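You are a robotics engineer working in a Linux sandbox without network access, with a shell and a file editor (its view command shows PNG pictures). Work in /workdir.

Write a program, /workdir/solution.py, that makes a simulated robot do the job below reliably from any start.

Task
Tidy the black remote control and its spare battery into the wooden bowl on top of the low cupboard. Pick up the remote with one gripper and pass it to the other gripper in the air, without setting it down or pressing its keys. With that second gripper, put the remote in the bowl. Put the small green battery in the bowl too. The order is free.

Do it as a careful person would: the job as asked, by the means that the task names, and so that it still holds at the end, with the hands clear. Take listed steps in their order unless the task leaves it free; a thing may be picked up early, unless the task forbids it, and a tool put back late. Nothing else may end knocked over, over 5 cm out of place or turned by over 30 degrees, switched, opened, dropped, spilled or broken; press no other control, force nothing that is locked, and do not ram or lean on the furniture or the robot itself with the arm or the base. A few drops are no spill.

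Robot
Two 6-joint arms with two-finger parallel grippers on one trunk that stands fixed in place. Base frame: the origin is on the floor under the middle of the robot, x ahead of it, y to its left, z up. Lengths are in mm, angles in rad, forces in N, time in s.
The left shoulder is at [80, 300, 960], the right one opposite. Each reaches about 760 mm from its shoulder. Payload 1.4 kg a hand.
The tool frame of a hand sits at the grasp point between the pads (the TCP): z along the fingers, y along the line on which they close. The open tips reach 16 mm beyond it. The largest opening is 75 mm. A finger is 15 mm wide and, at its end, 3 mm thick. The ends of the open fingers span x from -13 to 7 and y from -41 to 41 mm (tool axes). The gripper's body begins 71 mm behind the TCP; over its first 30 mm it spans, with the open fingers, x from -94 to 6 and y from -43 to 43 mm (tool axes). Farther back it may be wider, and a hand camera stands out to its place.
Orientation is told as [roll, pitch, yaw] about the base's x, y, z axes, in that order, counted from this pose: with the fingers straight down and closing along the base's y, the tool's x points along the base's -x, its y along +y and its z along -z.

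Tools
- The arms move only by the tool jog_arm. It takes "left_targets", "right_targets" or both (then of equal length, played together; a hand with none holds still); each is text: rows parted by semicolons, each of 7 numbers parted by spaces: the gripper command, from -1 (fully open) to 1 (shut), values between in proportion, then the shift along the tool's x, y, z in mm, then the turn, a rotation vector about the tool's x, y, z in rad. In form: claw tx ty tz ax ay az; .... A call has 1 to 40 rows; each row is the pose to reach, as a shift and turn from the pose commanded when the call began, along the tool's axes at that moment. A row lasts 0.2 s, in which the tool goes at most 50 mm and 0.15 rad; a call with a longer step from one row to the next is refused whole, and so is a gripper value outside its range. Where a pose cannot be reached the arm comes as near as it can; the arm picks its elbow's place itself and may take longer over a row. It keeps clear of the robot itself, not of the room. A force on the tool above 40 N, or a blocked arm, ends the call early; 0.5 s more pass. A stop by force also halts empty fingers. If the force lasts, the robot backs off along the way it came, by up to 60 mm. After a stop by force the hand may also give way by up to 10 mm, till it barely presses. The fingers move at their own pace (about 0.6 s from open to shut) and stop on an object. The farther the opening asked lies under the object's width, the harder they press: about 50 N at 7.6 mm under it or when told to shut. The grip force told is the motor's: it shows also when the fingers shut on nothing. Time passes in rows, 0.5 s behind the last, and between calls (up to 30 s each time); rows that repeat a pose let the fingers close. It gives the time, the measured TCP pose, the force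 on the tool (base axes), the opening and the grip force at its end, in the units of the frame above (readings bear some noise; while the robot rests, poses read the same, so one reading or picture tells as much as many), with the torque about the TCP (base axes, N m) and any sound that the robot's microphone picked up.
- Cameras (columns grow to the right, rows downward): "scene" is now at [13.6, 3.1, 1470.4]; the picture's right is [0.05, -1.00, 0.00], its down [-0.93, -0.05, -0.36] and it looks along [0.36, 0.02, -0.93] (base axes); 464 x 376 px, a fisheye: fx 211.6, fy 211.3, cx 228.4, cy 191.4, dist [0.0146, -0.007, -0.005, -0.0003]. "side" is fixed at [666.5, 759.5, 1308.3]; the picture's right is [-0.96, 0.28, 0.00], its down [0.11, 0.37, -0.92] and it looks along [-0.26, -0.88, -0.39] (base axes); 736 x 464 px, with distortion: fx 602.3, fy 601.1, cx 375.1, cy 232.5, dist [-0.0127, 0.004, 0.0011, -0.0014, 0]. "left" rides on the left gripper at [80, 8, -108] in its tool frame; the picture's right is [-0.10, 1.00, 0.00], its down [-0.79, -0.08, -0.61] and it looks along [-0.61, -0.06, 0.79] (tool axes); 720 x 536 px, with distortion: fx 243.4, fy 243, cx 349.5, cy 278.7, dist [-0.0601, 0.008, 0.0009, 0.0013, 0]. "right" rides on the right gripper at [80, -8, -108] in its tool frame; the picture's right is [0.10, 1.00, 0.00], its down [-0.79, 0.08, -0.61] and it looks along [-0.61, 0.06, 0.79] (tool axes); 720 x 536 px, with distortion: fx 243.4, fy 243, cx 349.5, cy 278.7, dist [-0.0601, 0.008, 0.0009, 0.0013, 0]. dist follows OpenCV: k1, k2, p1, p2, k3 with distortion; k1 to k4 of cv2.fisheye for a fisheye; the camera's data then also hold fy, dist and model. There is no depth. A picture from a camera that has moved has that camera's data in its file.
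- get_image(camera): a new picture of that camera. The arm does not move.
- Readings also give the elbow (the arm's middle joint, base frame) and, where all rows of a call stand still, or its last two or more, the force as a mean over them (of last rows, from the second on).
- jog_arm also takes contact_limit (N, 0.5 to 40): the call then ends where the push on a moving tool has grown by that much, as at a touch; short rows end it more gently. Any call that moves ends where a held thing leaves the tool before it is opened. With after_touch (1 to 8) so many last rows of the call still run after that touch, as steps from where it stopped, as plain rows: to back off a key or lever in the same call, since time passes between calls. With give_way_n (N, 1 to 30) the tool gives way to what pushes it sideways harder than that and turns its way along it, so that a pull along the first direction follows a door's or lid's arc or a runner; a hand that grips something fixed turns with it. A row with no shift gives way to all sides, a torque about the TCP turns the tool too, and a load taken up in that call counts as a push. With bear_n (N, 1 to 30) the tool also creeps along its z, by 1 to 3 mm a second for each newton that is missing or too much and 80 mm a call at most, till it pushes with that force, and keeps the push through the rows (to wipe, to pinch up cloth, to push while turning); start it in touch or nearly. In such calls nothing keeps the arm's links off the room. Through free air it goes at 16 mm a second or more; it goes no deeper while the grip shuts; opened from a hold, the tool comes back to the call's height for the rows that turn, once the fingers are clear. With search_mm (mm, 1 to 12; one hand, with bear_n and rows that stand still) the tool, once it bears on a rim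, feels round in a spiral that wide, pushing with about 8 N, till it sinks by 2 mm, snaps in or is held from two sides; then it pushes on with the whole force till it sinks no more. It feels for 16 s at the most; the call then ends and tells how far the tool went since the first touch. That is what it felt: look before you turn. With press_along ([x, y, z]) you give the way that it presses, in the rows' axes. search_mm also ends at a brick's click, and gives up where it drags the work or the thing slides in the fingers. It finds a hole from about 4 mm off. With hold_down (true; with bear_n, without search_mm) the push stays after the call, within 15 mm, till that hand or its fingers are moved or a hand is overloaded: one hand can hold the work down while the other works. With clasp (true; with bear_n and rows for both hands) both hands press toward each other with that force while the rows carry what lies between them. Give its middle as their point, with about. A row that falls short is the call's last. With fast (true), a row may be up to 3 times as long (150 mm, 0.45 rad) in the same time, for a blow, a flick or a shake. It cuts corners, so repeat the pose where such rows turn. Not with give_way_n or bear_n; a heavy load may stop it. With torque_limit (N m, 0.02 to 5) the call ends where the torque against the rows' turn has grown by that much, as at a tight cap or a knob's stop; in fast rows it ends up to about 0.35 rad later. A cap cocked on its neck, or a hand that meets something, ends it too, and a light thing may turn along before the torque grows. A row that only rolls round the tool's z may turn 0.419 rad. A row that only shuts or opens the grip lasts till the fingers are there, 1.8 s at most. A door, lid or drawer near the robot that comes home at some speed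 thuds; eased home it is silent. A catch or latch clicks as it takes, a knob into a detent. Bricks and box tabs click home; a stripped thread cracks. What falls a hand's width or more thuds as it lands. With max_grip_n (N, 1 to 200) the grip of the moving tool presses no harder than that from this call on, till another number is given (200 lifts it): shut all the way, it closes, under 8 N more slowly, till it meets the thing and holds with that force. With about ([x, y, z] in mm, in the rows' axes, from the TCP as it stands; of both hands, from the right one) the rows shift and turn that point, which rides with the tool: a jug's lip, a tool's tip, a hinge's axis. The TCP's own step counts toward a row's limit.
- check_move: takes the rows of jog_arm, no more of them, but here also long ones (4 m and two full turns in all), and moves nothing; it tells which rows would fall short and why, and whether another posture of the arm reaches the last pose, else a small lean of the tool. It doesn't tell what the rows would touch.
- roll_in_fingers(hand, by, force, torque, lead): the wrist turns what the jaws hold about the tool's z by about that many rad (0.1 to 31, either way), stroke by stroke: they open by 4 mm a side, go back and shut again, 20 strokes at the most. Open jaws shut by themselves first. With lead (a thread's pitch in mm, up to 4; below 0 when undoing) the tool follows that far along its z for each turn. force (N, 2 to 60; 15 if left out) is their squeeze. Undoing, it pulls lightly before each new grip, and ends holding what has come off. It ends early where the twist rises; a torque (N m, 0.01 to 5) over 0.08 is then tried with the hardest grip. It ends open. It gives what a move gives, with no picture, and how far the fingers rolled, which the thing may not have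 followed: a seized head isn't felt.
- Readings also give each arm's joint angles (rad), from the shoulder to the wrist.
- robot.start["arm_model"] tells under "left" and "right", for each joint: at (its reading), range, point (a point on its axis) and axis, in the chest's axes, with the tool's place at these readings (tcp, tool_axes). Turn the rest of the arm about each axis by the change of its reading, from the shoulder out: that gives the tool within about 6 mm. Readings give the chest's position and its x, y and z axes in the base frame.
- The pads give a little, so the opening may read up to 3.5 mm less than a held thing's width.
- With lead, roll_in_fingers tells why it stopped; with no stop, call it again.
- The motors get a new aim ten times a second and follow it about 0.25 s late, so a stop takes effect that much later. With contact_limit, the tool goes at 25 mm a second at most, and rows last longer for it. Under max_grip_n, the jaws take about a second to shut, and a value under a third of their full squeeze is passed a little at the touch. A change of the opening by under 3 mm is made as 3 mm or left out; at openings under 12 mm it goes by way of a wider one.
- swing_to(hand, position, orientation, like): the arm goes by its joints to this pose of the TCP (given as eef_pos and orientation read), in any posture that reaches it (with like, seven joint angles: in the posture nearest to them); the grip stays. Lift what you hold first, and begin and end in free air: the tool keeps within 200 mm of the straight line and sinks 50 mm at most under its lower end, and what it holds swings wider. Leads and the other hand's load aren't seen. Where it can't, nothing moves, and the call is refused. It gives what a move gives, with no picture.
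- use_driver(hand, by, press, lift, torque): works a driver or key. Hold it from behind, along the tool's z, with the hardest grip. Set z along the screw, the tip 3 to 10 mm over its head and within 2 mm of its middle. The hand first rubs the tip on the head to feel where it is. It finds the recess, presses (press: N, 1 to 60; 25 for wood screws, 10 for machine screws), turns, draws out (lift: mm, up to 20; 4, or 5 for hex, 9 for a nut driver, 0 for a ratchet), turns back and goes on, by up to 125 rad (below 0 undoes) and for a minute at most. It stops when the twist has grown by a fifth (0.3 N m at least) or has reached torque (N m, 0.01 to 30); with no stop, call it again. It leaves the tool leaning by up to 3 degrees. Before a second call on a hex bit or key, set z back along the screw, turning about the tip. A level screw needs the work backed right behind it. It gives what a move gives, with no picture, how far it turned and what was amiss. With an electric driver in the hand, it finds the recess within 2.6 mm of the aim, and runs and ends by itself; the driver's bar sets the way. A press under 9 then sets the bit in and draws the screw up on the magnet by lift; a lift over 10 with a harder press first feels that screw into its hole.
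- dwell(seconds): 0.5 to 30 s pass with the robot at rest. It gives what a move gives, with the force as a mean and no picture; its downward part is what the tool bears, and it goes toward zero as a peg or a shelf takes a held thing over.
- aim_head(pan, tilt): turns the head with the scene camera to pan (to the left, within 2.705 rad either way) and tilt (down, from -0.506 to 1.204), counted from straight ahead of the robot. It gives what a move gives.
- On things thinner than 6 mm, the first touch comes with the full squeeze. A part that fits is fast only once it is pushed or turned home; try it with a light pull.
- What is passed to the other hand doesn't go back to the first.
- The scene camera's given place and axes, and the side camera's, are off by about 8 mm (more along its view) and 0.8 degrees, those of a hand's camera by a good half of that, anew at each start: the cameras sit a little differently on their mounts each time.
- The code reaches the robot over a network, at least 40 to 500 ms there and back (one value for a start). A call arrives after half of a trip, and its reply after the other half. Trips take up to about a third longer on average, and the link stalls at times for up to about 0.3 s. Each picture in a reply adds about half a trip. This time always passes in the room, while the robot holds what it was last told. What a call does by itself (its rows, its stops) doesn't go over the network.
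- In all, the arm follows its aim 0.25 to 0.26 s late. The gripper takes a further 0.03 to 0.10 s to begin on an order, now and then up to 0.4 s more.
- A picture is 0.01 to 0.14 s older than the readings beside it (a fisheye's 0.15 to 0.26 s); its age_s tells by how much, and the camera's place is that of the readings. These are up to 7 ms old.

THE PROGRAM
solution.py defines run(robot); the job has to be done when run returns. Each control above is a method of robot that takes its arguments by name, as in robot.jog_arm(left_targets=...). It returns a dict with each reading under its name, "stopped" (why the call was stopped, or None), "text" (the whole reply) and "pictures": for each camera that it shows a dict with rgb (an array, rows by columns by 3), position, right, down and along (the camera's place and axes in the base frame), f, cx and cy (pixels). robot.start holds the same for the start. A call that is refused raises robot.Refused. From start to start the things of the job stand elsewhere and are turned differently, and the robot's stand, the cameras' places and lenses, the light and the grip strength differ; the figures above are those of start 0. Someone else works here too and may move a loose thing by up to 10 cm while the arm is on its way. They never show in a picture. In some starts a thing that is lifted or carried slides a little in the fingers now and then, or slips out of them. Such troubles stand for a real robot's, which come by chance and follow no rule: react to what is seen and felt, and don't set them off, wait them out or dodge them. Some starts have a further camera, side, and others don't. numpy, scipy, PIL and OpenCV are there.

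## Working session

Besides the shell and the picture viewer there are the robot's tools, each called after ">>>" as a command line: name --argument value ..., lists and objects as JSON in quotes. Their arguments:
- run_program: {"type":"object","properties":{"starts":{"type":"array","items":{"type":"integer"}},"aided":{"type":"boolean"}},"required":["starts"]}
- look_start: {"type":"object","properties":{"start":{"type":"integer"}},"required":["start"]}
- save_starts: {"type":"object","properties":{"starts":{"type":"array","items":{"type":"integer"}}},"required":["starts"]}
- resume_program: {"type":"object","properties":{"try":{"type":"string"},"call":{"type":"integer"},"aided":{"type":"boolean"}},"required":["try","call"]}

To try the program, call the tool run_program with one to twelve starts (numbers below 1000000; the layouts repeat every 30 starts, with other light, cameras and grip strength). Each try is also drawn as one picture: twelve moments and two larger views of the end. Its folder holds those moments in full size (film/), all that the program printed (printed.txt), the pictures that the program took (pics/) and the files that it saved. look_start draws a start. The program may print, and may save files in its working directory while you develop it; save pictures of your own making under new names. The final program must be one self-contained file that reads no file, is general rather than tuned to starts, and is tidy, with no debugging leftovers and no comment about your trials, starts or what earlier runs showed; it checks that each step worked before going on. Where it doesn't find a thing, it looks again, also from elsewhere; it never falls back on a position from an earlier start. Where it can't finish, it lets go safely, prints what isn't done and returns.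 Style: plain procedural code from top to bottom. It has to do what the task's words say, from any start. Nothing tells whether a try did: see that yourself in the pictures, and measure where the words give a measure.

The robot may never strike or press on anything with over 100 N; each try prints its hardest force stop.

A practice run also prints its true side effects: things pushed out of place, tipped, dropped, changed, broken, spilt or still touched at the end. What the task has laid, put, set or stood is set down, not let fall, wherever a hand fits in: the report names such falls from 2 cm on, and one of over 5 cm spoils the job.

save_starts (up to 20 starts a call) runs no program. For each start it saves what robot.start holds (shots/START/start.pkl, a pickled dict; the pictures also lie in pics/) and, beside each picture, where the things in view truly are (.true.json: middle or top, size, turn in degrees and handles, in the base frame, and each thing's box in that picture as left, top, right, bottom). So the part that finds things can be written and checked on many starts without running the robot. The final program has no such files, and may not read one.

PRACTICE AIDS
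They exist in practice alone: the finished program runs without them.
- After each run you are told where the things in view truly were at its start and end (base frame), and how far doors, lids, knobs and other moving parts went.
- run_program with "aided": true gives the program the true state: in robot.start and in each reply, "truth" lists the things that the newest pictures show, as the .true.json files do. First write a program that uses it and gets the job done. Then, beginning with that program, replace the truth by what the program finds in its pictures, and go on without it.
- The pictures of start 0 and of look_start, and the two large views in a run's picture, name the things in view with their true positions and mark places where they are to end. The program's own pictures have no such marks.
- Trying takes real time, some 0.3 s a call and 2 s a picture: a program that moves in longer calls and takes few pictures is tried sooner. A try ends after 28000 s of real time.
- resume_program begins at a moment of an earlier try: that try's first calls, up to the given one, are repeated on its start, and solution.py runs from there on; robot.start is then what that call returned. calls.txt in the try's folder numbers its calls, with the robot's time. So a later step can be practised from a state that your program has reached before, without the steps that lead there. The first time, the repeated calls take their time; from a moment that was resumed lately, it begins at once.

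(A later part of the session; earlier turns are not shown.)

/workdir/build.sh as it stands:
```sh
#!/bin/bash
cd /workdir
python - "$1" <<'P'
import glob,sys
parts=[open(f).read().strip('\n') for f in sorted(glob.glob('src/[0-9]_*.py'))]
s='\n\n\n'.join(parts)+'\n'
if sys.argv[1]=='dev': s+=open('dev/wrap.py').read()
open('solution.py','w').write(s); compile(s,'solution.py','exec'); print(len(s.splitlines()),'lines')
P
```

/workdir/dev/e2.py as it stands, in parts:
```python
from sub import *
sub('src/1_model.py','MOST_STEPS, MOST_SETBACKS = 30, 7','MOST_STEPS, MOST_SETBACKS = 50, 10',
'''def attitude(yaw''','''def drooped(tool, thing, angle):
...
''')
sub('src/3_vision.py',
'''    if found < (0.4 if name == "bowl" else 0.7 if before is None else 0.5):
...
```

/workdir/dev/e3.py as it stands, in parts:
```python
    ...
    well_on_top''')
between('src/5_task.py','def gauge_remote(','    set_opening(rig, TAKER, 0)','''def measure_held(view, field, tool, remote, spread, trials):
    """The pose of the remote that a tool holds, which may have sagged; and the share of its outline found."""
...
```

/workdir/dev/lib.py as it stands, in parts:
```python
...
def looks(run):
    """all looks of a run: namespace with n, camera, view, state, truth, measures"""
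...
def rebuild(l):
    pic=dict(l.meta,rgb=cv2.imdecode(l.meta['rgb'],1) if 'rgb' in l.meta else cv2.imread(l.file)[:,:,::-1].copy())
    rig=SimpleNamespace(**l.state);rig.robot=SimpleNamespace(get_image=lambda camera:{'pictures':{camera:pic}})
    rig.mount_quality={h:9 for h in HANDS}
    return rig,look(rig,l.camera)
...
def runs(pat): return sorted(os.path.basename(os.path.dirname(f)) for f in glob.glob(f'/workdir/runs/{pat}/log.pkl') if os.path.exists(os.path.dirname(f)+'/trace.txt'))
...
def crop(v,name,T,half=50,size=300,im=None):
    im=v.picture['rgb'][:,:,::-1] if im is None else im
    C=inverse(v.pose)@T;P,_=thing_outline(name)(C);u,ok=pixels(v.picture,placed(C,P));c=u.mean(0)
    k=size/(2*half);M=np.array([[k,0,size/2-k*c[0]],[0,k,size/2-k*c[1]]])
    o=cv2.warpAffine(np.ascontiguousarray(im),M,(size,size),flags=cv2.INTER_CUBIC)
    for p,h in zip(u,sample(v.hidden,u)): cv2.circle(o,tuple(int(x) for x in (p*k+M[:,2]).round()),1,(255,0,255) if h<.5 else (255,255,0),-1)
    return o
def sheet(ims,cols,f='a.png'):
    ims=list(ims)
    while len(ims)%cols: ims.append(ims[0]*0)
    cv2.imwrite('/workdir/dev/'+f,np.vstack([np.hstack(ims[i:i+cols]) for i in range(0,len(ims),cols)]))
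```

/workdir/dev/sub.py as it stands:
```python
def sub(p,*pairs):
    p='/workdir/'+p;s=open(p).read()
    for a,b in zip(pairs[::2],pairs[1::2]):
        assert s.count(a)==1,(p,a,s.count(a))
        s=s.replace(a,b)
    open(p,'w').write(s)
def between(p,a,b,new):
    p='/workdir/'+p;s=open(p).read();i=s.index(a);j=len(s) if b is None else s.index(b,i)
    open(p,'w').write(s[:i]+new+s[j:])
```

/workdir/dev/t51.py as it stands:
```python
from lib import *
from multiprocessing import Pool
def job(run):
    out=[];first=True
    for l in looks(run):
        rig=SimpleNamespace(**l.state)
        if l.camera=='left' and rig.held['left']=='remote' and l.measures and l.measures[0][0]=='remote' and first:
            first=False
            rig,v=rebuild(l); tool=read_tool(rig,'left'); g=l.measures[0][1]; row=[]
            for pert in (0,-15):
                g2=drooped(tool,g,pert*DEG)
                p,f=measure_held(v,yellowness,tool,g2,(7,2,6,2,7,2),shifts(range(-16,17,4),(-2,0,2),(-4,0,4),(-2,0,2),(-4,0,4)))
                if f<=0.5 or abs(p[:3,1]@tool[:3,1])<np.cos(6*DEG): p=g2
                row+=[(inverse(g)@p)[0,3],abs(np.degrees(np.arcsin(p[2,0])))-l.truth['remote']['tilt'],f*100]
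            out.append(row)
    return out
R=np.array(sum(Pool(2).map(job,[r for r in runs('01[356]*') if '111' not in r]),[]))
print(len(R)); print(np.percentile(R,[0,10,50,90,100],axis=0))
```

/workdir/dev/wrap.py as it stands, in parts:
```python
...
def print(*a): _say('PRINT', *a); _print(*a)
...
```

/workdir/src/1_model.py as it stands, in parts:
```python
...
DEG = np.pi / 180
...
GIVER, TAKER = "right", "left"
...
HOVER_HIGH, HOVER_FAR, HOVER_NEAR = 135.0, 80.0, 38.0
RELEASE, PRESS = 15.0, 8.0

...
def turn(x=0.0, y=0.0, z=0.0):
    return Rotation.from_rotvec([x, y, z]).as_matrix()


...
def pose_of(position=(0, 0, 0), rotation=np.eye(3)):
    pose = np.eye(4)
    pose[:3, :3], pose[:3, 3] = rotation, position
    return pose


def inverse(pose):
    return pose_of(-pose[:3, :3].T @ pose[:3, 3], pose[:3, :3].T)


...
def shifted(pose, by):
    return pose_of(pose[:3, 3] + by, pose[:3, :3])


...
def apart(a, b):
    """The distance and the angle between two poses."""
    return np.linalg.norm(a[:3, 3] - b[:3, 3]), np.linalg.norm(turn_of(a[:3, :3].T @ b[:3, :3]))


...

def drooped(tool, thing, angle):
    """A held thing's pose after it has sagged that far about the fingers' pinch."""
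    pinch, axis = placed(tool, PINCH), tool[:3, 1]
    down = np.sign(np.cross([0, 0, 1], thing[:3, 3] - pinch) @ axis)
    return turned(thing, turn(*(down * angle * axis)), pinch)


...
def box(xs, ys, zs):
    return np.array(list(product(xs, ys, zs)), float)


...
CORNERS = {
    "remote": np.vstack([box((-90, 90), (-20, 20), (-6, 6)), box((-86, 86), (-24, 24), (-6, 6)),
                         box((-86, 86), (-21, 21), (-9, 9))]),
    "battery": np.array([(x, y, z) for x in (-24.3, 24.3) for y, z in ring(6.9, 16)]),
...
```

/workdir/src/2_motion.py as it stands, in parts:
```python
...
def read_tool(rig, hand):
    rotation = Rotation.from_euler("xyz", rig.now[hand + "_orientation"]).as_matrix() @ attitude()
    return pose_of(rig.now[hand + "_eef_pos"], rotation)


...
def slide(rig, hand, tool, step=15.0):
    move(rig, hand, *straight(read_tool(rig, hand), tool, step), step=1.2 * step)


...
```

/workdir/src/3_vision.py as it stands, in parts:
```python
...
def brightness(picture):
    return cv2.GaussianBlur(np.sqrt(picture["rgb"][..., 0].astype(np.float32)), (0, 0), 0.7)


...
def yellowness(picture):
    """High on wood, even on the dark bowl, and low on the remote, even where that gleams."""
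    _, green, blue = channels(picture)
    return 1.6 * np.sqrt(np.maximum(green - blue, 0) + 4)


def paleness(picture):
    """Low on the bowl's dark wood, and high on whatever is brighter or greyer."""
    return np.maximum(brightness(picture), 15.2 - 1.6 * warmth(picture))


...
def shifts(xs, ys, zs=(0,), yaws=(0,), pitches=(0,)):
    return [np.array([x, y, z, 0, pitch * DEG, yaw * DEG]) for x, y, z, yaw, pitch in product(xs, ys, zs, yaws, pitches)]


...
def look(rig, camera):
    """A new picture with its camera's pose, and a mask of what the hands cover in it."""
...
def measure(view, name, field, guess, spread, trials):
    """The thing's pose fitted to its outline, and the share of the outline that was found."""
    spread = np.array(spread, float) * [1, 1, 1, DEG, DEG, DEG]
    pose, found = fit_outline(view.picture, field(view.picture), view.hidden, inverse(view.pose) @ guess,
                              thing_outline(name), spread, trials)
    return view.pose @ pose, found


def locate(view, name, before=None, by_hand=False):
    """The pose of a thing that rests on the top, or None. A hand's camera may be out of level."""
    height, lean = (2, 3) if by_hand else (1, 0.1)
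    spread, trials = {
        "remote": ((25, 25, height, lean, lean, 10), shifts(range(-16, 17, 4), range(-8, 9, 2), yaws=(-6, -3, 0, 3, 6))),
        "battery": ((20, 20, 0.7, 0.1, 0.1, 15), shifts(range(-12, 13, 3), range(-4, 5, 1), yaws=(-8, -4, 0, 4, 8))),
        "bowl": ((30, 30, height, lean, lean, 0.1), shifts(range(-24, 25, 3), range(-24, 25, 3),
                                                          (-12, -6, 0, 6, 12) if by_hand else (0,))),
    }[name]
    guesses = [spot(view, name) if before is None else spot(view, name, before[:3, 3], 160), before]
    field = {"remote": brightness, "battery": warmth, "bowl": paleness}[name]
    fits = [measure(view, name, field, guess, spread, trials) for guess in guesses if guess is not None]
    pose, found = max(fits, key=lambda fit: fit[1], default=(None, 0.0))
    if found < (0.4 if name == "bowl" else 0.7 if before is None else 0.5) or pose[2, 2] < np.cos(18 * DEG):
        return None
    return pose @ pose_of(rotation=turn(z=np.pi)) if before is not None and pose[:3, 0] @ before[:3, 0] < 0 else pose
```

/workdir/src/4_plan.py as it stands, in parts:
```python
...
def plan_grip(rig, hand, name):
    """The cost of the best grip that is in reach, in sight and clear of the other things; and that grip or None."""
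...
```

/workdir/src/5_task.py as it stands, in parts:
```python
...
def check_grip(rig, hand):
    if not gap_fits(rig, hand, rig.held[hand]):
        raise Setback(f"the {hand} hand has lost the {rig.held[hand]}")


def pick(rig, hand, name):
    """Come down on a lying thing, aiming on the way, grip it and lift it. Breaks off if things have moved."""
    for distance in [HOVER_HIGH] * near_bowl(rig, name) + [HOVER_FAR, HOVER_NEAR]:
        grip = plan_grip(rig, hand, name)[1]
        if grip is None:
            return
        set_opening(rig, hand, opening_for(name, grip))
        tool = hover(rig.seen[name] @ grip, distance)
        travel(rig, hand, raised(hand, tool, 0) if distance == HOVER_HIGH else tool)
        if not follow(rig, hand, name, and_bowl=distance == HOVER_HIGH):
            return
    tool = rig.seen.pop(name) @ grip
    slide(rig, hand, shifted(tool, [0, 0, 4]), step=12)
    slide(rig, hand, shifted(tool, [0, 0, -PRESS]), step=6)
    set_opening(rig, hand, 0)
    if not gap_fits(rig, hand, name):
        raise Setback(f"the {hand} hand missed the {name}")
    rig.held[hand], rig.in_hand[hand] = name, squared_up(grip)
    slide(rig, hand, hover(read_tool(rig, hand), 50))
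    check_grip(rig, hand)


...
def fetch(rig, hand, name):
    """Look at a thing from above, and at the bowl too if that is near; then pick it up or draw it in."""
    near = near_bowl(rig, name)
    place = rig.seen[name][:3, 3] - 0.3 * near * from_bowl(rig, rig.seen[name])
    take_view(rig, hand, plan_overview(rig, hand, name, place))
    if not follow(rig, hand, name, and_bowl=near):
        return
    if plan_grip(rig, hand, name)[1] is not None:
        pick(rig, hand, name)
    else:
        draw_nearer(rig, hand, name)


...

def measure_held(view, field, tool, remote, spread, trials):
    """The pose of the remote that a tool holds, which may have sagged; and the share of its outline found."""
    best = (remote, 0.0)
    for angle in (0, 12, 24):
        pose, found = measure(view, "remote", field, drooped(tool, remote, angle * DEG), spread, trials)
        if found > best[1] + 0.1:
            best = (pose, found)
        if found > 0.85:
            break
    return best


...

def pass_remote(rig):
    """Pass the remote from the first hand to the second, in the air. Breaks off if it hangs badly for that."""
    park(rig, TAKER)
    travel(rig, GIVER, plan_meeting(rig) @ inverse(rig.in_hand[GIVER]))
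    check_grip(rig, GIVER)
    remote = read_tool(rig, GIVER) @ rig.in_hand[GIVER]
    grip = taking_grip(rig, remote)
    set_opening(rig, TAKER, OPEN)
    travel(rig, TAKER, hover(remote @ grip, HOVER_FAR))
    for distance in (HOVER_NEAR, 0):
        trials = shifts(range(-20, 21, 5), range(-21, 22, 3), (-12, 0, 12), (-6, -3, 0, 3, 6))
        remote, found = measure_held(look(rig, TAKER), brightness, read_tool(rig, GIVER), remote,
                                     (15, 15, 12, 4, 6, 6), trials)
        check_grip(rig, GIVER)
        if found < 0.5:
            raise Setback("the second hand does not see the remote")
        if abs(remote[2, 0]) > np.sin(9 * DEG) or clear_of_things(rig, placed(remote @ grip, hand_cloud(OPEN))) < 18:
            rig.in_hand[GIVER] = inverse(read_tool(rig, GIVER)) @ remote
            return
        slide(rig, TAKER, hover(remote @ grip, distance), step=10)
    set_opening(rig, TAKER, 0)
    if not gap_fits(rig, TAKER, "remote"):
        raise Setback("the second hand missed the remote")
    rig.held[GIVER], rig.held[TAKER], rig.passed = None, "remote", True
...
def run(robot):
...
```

```bash
cd /workdir/dev; python t20.py > /tmp/t20_before.txt; python t51.py > /tmp/t51_before.txt; cp -r ../src /tmp/src_017; python - <<'E'
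from sub import *
sub('src/1_model.py','''np.vstack([box((-90, 90), (-20, 20), (-6, 6)), box((-86, 86), (-24, 24), (-6, 6)),
                         box((-86, 86), (-21, 21), (-9, 9))]),''','''np.vstack([box((-90, 90), (-20, 20), (-4, 4)), box((-86, 86), (-24, 24), (-4, 4)),
                         box((-86, 86), (-20, 20), (-9, 9))]),''',
'''def drooped(''','''def levelled(pose):
    return pose_of(pose[:3, 3], turn(z=np.arctan2(pose[1, 0], pose[0, 0])))


def drooped(''','RELEASE, PRESS = 15.0, 8.0','RELEASE = 15.0\nTOUCH_FORCE = 9.0')
sub('src/3_vision.py','''def paleness(''','''def woodiness(picture):
    """High on the top's light wood, and low on the remote."""
    return (brightness(picture) + yellowness(picture)) / 2


def paleness(''','{"remote": brightness, "battery": warmth','{"remote": woodiness, "battery": warmth')
sub('src/5_task.py','''    tool = rig.seen.pop(name) @ grip
    slide(rig, hand, shifted(tool, [0, 0, 4]), step=12)
    slide(rig, hand, shifted(tool, [0, 0, -PRESS]), step=6)
    set_opening''','''    touch_down(rig, hand, rig.seen.pop(name) @ grip)
    set_opening''','''def pick(rig''','''def touch_down(rig, hand, tool):
    """Lower the hand to a pose on the top, the last of the way in short steps, until it bears lightly."""
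    slide(rig, hand, shifted(tool, [0, 0, 10]), step=12)
    for height in (4, -2, -8):
        if rig.now[hand + "_wrist_force"][2] < TOUCH_FORCE:
            slide(rig, hand, shifted(tool, [0, 0, height]), step=5)


def pick(rig''','''        return
    if plan_grip(rig, hand, name)[1] is not None:''','''        return
    rig.seen[name] = levelled(rig.seen[name])
    if plan_grip(rig, hand, name)[1] is not None:''')
E
python t20.py > /tmp/t20_after.txt; python t51.py > /tmp/t51_after.txt; head -50 /tmp/t20_before.txt /tmp/t20_after.txt /tmp/t51_before.txt /tmp/t51_after.txt | cut -c1-250
```

```text
==> /tmp/t20_before.txt <==
scene remote visible 34 missed [] wrong [(35, 0.4, [110, 592, -61])]
scene battery visible 69 missed [] wrong []
scene bowl visible 37 missed [] wrong []
right remote visible 7 missed [] wrong [(13, 0.3, [107, 590, -2]), (43, 0.3, [101, 589, -1]), (53, 0.1, [87, 727, -54])]
right battery visible 48 missed [(3, 534), (33, 533), (56, 474), (63, 541)] wrong [(11, 0.7, [56, 30, -2]), (41, 0.2, [63, 20, -2])]
right bowl visible 0 missed [] wrong []
left remote visible 23 missed [(0, 696), (3, 462), (12, 622), (20, 643), (23, 722), (30, 696), (33, 471), (50, 650), (53, 723), (60, 699), (63, 463)] wrong [(7, 0.0, [-124, 470, -72]), (10, 1.0, [-84, 19, 0]), (11, 0.9, [-26, 41, 15]), (28, 0.0, [-98
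left battery visible 54 missed [(0, 509), (2, 548), (7, 447), (10, 540), (13, 405), (19, 539), (21, 309), (22, 496), (25, 296), (28, 328), (32, 547), (35, 472), (36, 448), (37, 449), (38, 479), (40, 543), (43, 406), (49, 534), (51, 298), (52, 504), (
left bowl visible 0 missed [] wrong [(32, 0.5, [-59, 59, 0]), (62, 0.5, [-60, 63, 0])]

==> /tmp/t20_after.txt <==
scene remote visible 34 missed [] wrong []
scene battery visible 69 missed [] wrong []
scene bowl visible 37 missed [] wrong []
right remote visible 7 missed [] wrong [(13, 0.3, [135, 620, -9]), (43, 0.3, [107, 594, -3])]
right battery visible 48 missed [(3, 534), (33, 533), (56, 474), (63, 541)] wrong [(11, 0.7, [56, 30, -2]), (41, 0.2, [63, 20, -2])]
right bowl visible 0 missed [] wrong []
left remote visible 23 missed [(0, 696), (12, 622), (20, 643), (23, 722), (30, 696), (33, 471), (50, 650), (53, 723), (60, 699), (63, 463)] wrong [(7, 0.0, [-124, 471, -72]), (10, 1.0, [-86, 17, -4]), (28, 0.0, [-99, 583, 5]), (32, 0.0, [-164, 574, -
left battery visible 54 missed [(0, 509), (2, 548), (7, 447), (10, 540), (13, 405), (19, 539), (21, 309), (22, 496), (25, 296), (28, 328), (32, 547), (35, 472), (36, 448), (37, 449), (38, 479), (40, 543), (43, 406), (49, 534), (51, 298), (52, 504), (
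left bowl visible 0 missed [] wrong [(32, 0.5, [-59, 59, 0]), (62, 0.5, [-60, 63, 0])]

==> /tmp/t51_before.txt <==
28
[[ -4.3  -9.1  44.6  -4.1  -6.4  47. ]
 [ -1.4  -5.9  46.5  -2.5  -5.   49. ]
 [  0.4  -0.8  58.3   1.6  -0.8  58.2]
 [  3.    3.8  89.1   5.1   3.1  87.1]
 [  5.6  21.6 100.   13.2   5.7 100. ]]

==> /tmp/t51_after.txt <==
28
[[ -7.1  -8.8  47.4  -8.9  -6.6  41.6]
 [ -0.9  -4.7  48.   -4.2  -5.1  45.9]
 [  1.7  -0.8  59.2   2.5  -0.6  58.2]
 [  4.6  18.3  90.3   5.    5.4  89.5]
 [ 19.6  29.9 100.   11.3   8.5 100. ]]
```

```bash
cd /workdir/dev; cat > t56.py <<'E'
from lib import *
from multiprocessing import Pool
def job(run):
    out=[];first=True
    for l in looks(run):
        rig=SimpleNamespace(**l.state)
        if l.camera=='left' and rig.held['left']=='remote' and l.measures and l.measures[0][0]=='remote' and first:
            first=False
            rig,v=rebuild(l); tool=read_tool(rig,'left'); g=l.measures[0][1]; row=[];ims=[]
            for a in (0,12,24):
                p,f=measure(v,'remote',yellowness,drooped(tool,g,a*DEG),(7,2,6,2,7,2),shifts(range(-16,17,4),(-2,0,2),(-4,0,4),(-2,0,2),(-4,0,4)))
                row+=[abs(np.degrees(np.arcsin(p[2,0])))-l.truth['remote']['tilt'],f*100]
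                if a==0: p0=p
            im=crop(v,'remote',p0,half=130,size=300);cv2.putText(im,run[2:],(5,15),0,.5,(255,255,255))
            out.append((run,np.array(row),im))
    return out
R=sum(Pool(2).map(job,runs('01[3567]*')),[])
for r in R: print(r[0],r[1])
B=sorted(R,key=lambda r:r[1][1])
sheet([r[2] for r in B[:10]+B[-5:]],5)
E
python t56.py
```

```text
013_start2 [ 4.3 85.9  4.4 84.5 25.4 71.6]
013_start34 [-2.5 98.7  0.1 61.8 14.5 57.1]
013_start42 [-4.8 50.6  4.  63.6 13.8 57.5]
013_start48 [-1.8 79.1  3.2 55.4 18.  47.8]
013_start49 [-0.8 55.7  3.7 54.4 20.5 60.8]
013_start52 [-2.5 47.4  8.  50.7 16.1 55.3]
013_start53 [ 1.1 48.1  9.4 50.  18.  57.3]
013_start54 [ 2.2 41.9 11.6 48.  20.  52.7]
013_start55 [-2.3 48.1  6.1 53.8 17.4 55.6]
013_start58 [-6.5 59.5 -6.5 58.1 12.5 48.7]
015_start101 [ 2.2 64.1  8.7 53.8 19.1 56.8]
015_start103 [-3.8 50.   7.3 54.1 15.3 56.6]
015_start104 [-3.9 58.5 -3.7 59.  15.1 51.2]
015_start105 [ -0.1 100.   -0.1 100.   15.5  66.7]
015_start90 [-2.2 86.4 -2.1 87.7 14.6 57.8]
015_start91 [ 2.2 50.6  2.7 50.  29.9 69.3]
015_start93 [-8.8 58.9  2.9 64.8 15.4 58.3]
015_start95 [-0.7 83.1 -0.7 81.8 17.4 53.8]
015_start96 [-2.8 47.6  9.2 49.3 20.1 52. ]
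015_start97 [ 4.4 42.1 13.7 47.3 22.3 53.3]
015_start98 [ 0.4 44.7  5.1 50.7 17.6 55.3]
016_start103 [-3.3 55.7  7.2 58.1 15.2 58.2]
016_start106 [-2.3 81.2 -2.3 81.2  6.7 63. ]
016_start107 [-6.7 60.8  1.7 59.7 17.  54.3]
016_start110 [ -3.9 100.   -2.   60.5  14.2  55.6]
016_start111 [-0.  54.2 12.9 50.  25.  60.4]
016_start113 [-0.6 54.3 -0.5 54.3 19.3 59.5]
016_start90 [-2.7 86.7  1.5 63.6 21.5 59.2]
016_start95 [-3.4 47.4 -3.3 49.4 15.2 51.9]
017_start111 [  0.5 100.    0.5 100.   21.7  65.9]
017_start112 [-2.  42.7 11.6 48.7 20.4 54.5]
017_start114 [ 4.1 40.6 12.1 43.9 20.5 52.4]
017_start115 [ 2.7 46.8 11.3 50.6 20.3 57.3]
017_start116 [-0.2 44.9  9.2 48.1 17.8 56.4]
017_start117 [-3.8 45.5  5.2 50.6 13.2 56.4]
017_start118 [-3.8 40.2  7.1 46.2 18.3 40.5]
017_start119 [ 1.  62.5 10.5 51.8 22.  60.2]
```

View /workdir/dev/a.png

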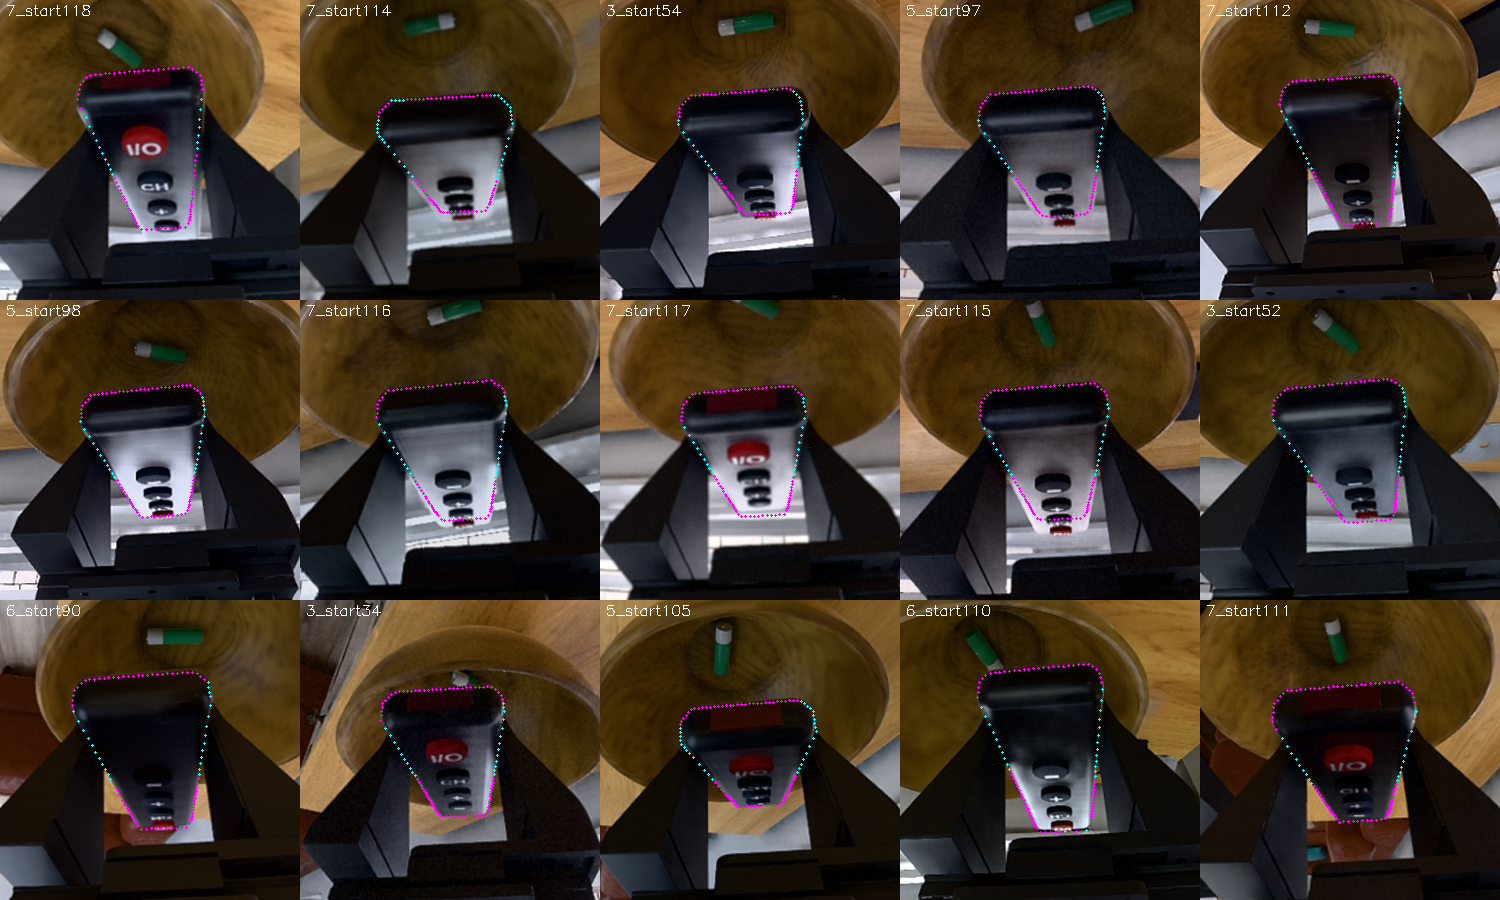

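```bash
cd /workdir/dev; cat > t57.py <<'E'
from lib import *
from multiprocessing import Pool
def job(run):
    out=[];first=True
    for l in looks(run):
        rig=SimpleNamespace(**l.state)
        if l.camera=='left' and rig.held['left']=='remote' and l.measures and l.measures[0][0]=='remote' and first:
            first=False
            rig,v=rebuild(l); tool=read_tool(rig,'left'); g=l.measures[0][1]; row=[]
            for pert,sl in ((0,0),(-15,0),(0,14),(0,-14)):
                g2=drooped(tool,g,pert*DEG)@pose_of([sl,0,0])
                p,f=measure(v,'remote',yellowness,g2,(7,2,6,2,7,2),shifts(range(-16,17,4),(-2,0,2),(-8,-4,0,4,8),(-2,0,2),(-4,0,4)))
                row+=[(inverse(g)@p)[0,3],np.degrees(np.arcsin(p[2,0]*np.sign((inverse(g)@tool)[0,3])))-l.truth['remote']['tilt'],f*100]
            out.append(row)
    return out
R=np.array(sum(Pool(2).map(job,[r for r in runs('01[3567]*') if '016_start111' not in r]),[]))
print(len(R)); print(np.percentile(R,[0,10,50,90,100],axis=0))
E
python t57.py
```

```text
36
[[ -8.  -10.1  40.2 -21.2 -24.8  38.4  -8.  -10.1  39.4  -8.1  -9.5  37.1]
 [ -2.6  -7.7  43.3  -4.3 -13.3  41.6  -2.2  -5.7  41.9  -3.6  -6.4  43. ]
 [  1.6  -2.3  55.    2.2  -8.2  54.2   1.8  -2.2  53.9   1.2  -2.1  53. ]
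 [  4.4   2.5  92.7   4.9  -2.9  79.9   4.8   2.8  86.5   4.2   2.4  86.5]
 [  9.7   4.9 100.   11.9   0.9  98.7  14.3   8.1 100.    9.8   5.  100. ]]
```

```bash
cd /workdir/dev; python - <<'E'
from sub import *
between('src/5_task.py','def measure_held(','def pass_remote(','''def measure_offered(rig, remote):
    """The pose of the remote in the first hand, where it may have sagged, as the second hand sees it."""
    view, best = look(rig, TAKER), (None, 0.4)
    trials = shifts(range(-20, 21, 5), range(-21, 22, 3), (-12, 0, 12), (-6, -3, 0, 3, 6))
    for angle in (0, 12, 24):
        guess = drooped(read_tool(rig, GIVER), remote, angle * DEG)
        pose, found = measure(view, "remote", brightness, guess, (15, 15, 12, 4, 6, 6), trials)
        if found > best[1] + 0.1:
            best = (pose, found)
        if found > 0.85:
            break
    return best[0]


def gauge_remote(rig, hand):
    """Measure how the remote sits in the hand that holds it. Tells whether that is about as before."""
    tool, before = read_tool(rig, hand), rig.in_hand[hand]
    trials = shifts(range(-16, 17, 4), (-2, 0, 2), range(-8, 9, 4), (-2, 0, 2), (-4, 0, 4))
    pose, found = measure(look(rig, hand), "remote", yellowness, tool @ before, (7, 2, 6, 2, 7, 2), trials)
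    square_to_fingers = abs(pose[:3, 1] @ tool[:3, 1]) > np.cos(6 * DEG)
    if found > 0.35 and square_to_fingers:
        rig.in_hand[hand] = inverse(tool) @ pose
    return np.all(np.less(apart(rig.in_hand[hand], before), (10, 7 * DEG)))


''')
sub('src/5_task.py','''        trials = shifts(range(-20, 21, 5), range(-21, 22, 3), (-12, 0, 12), (-6, -3, 0, 3, 6))
        remote, found = measure_held(look(rig, TAKER), brightness, read_tool(rig, GIVER), remote,
                                     (15, 15, 12, 4, 6, 6), trials)
        check_grip(rig, GIVER)
        if found < 0.5:
''','''        remote = measure_offered(rig, remote)
        check_grip(rig, GIVER)
        if remote is None:
''')
E
cd ..; ./build.sh dev
```

```text
1275 lines
```

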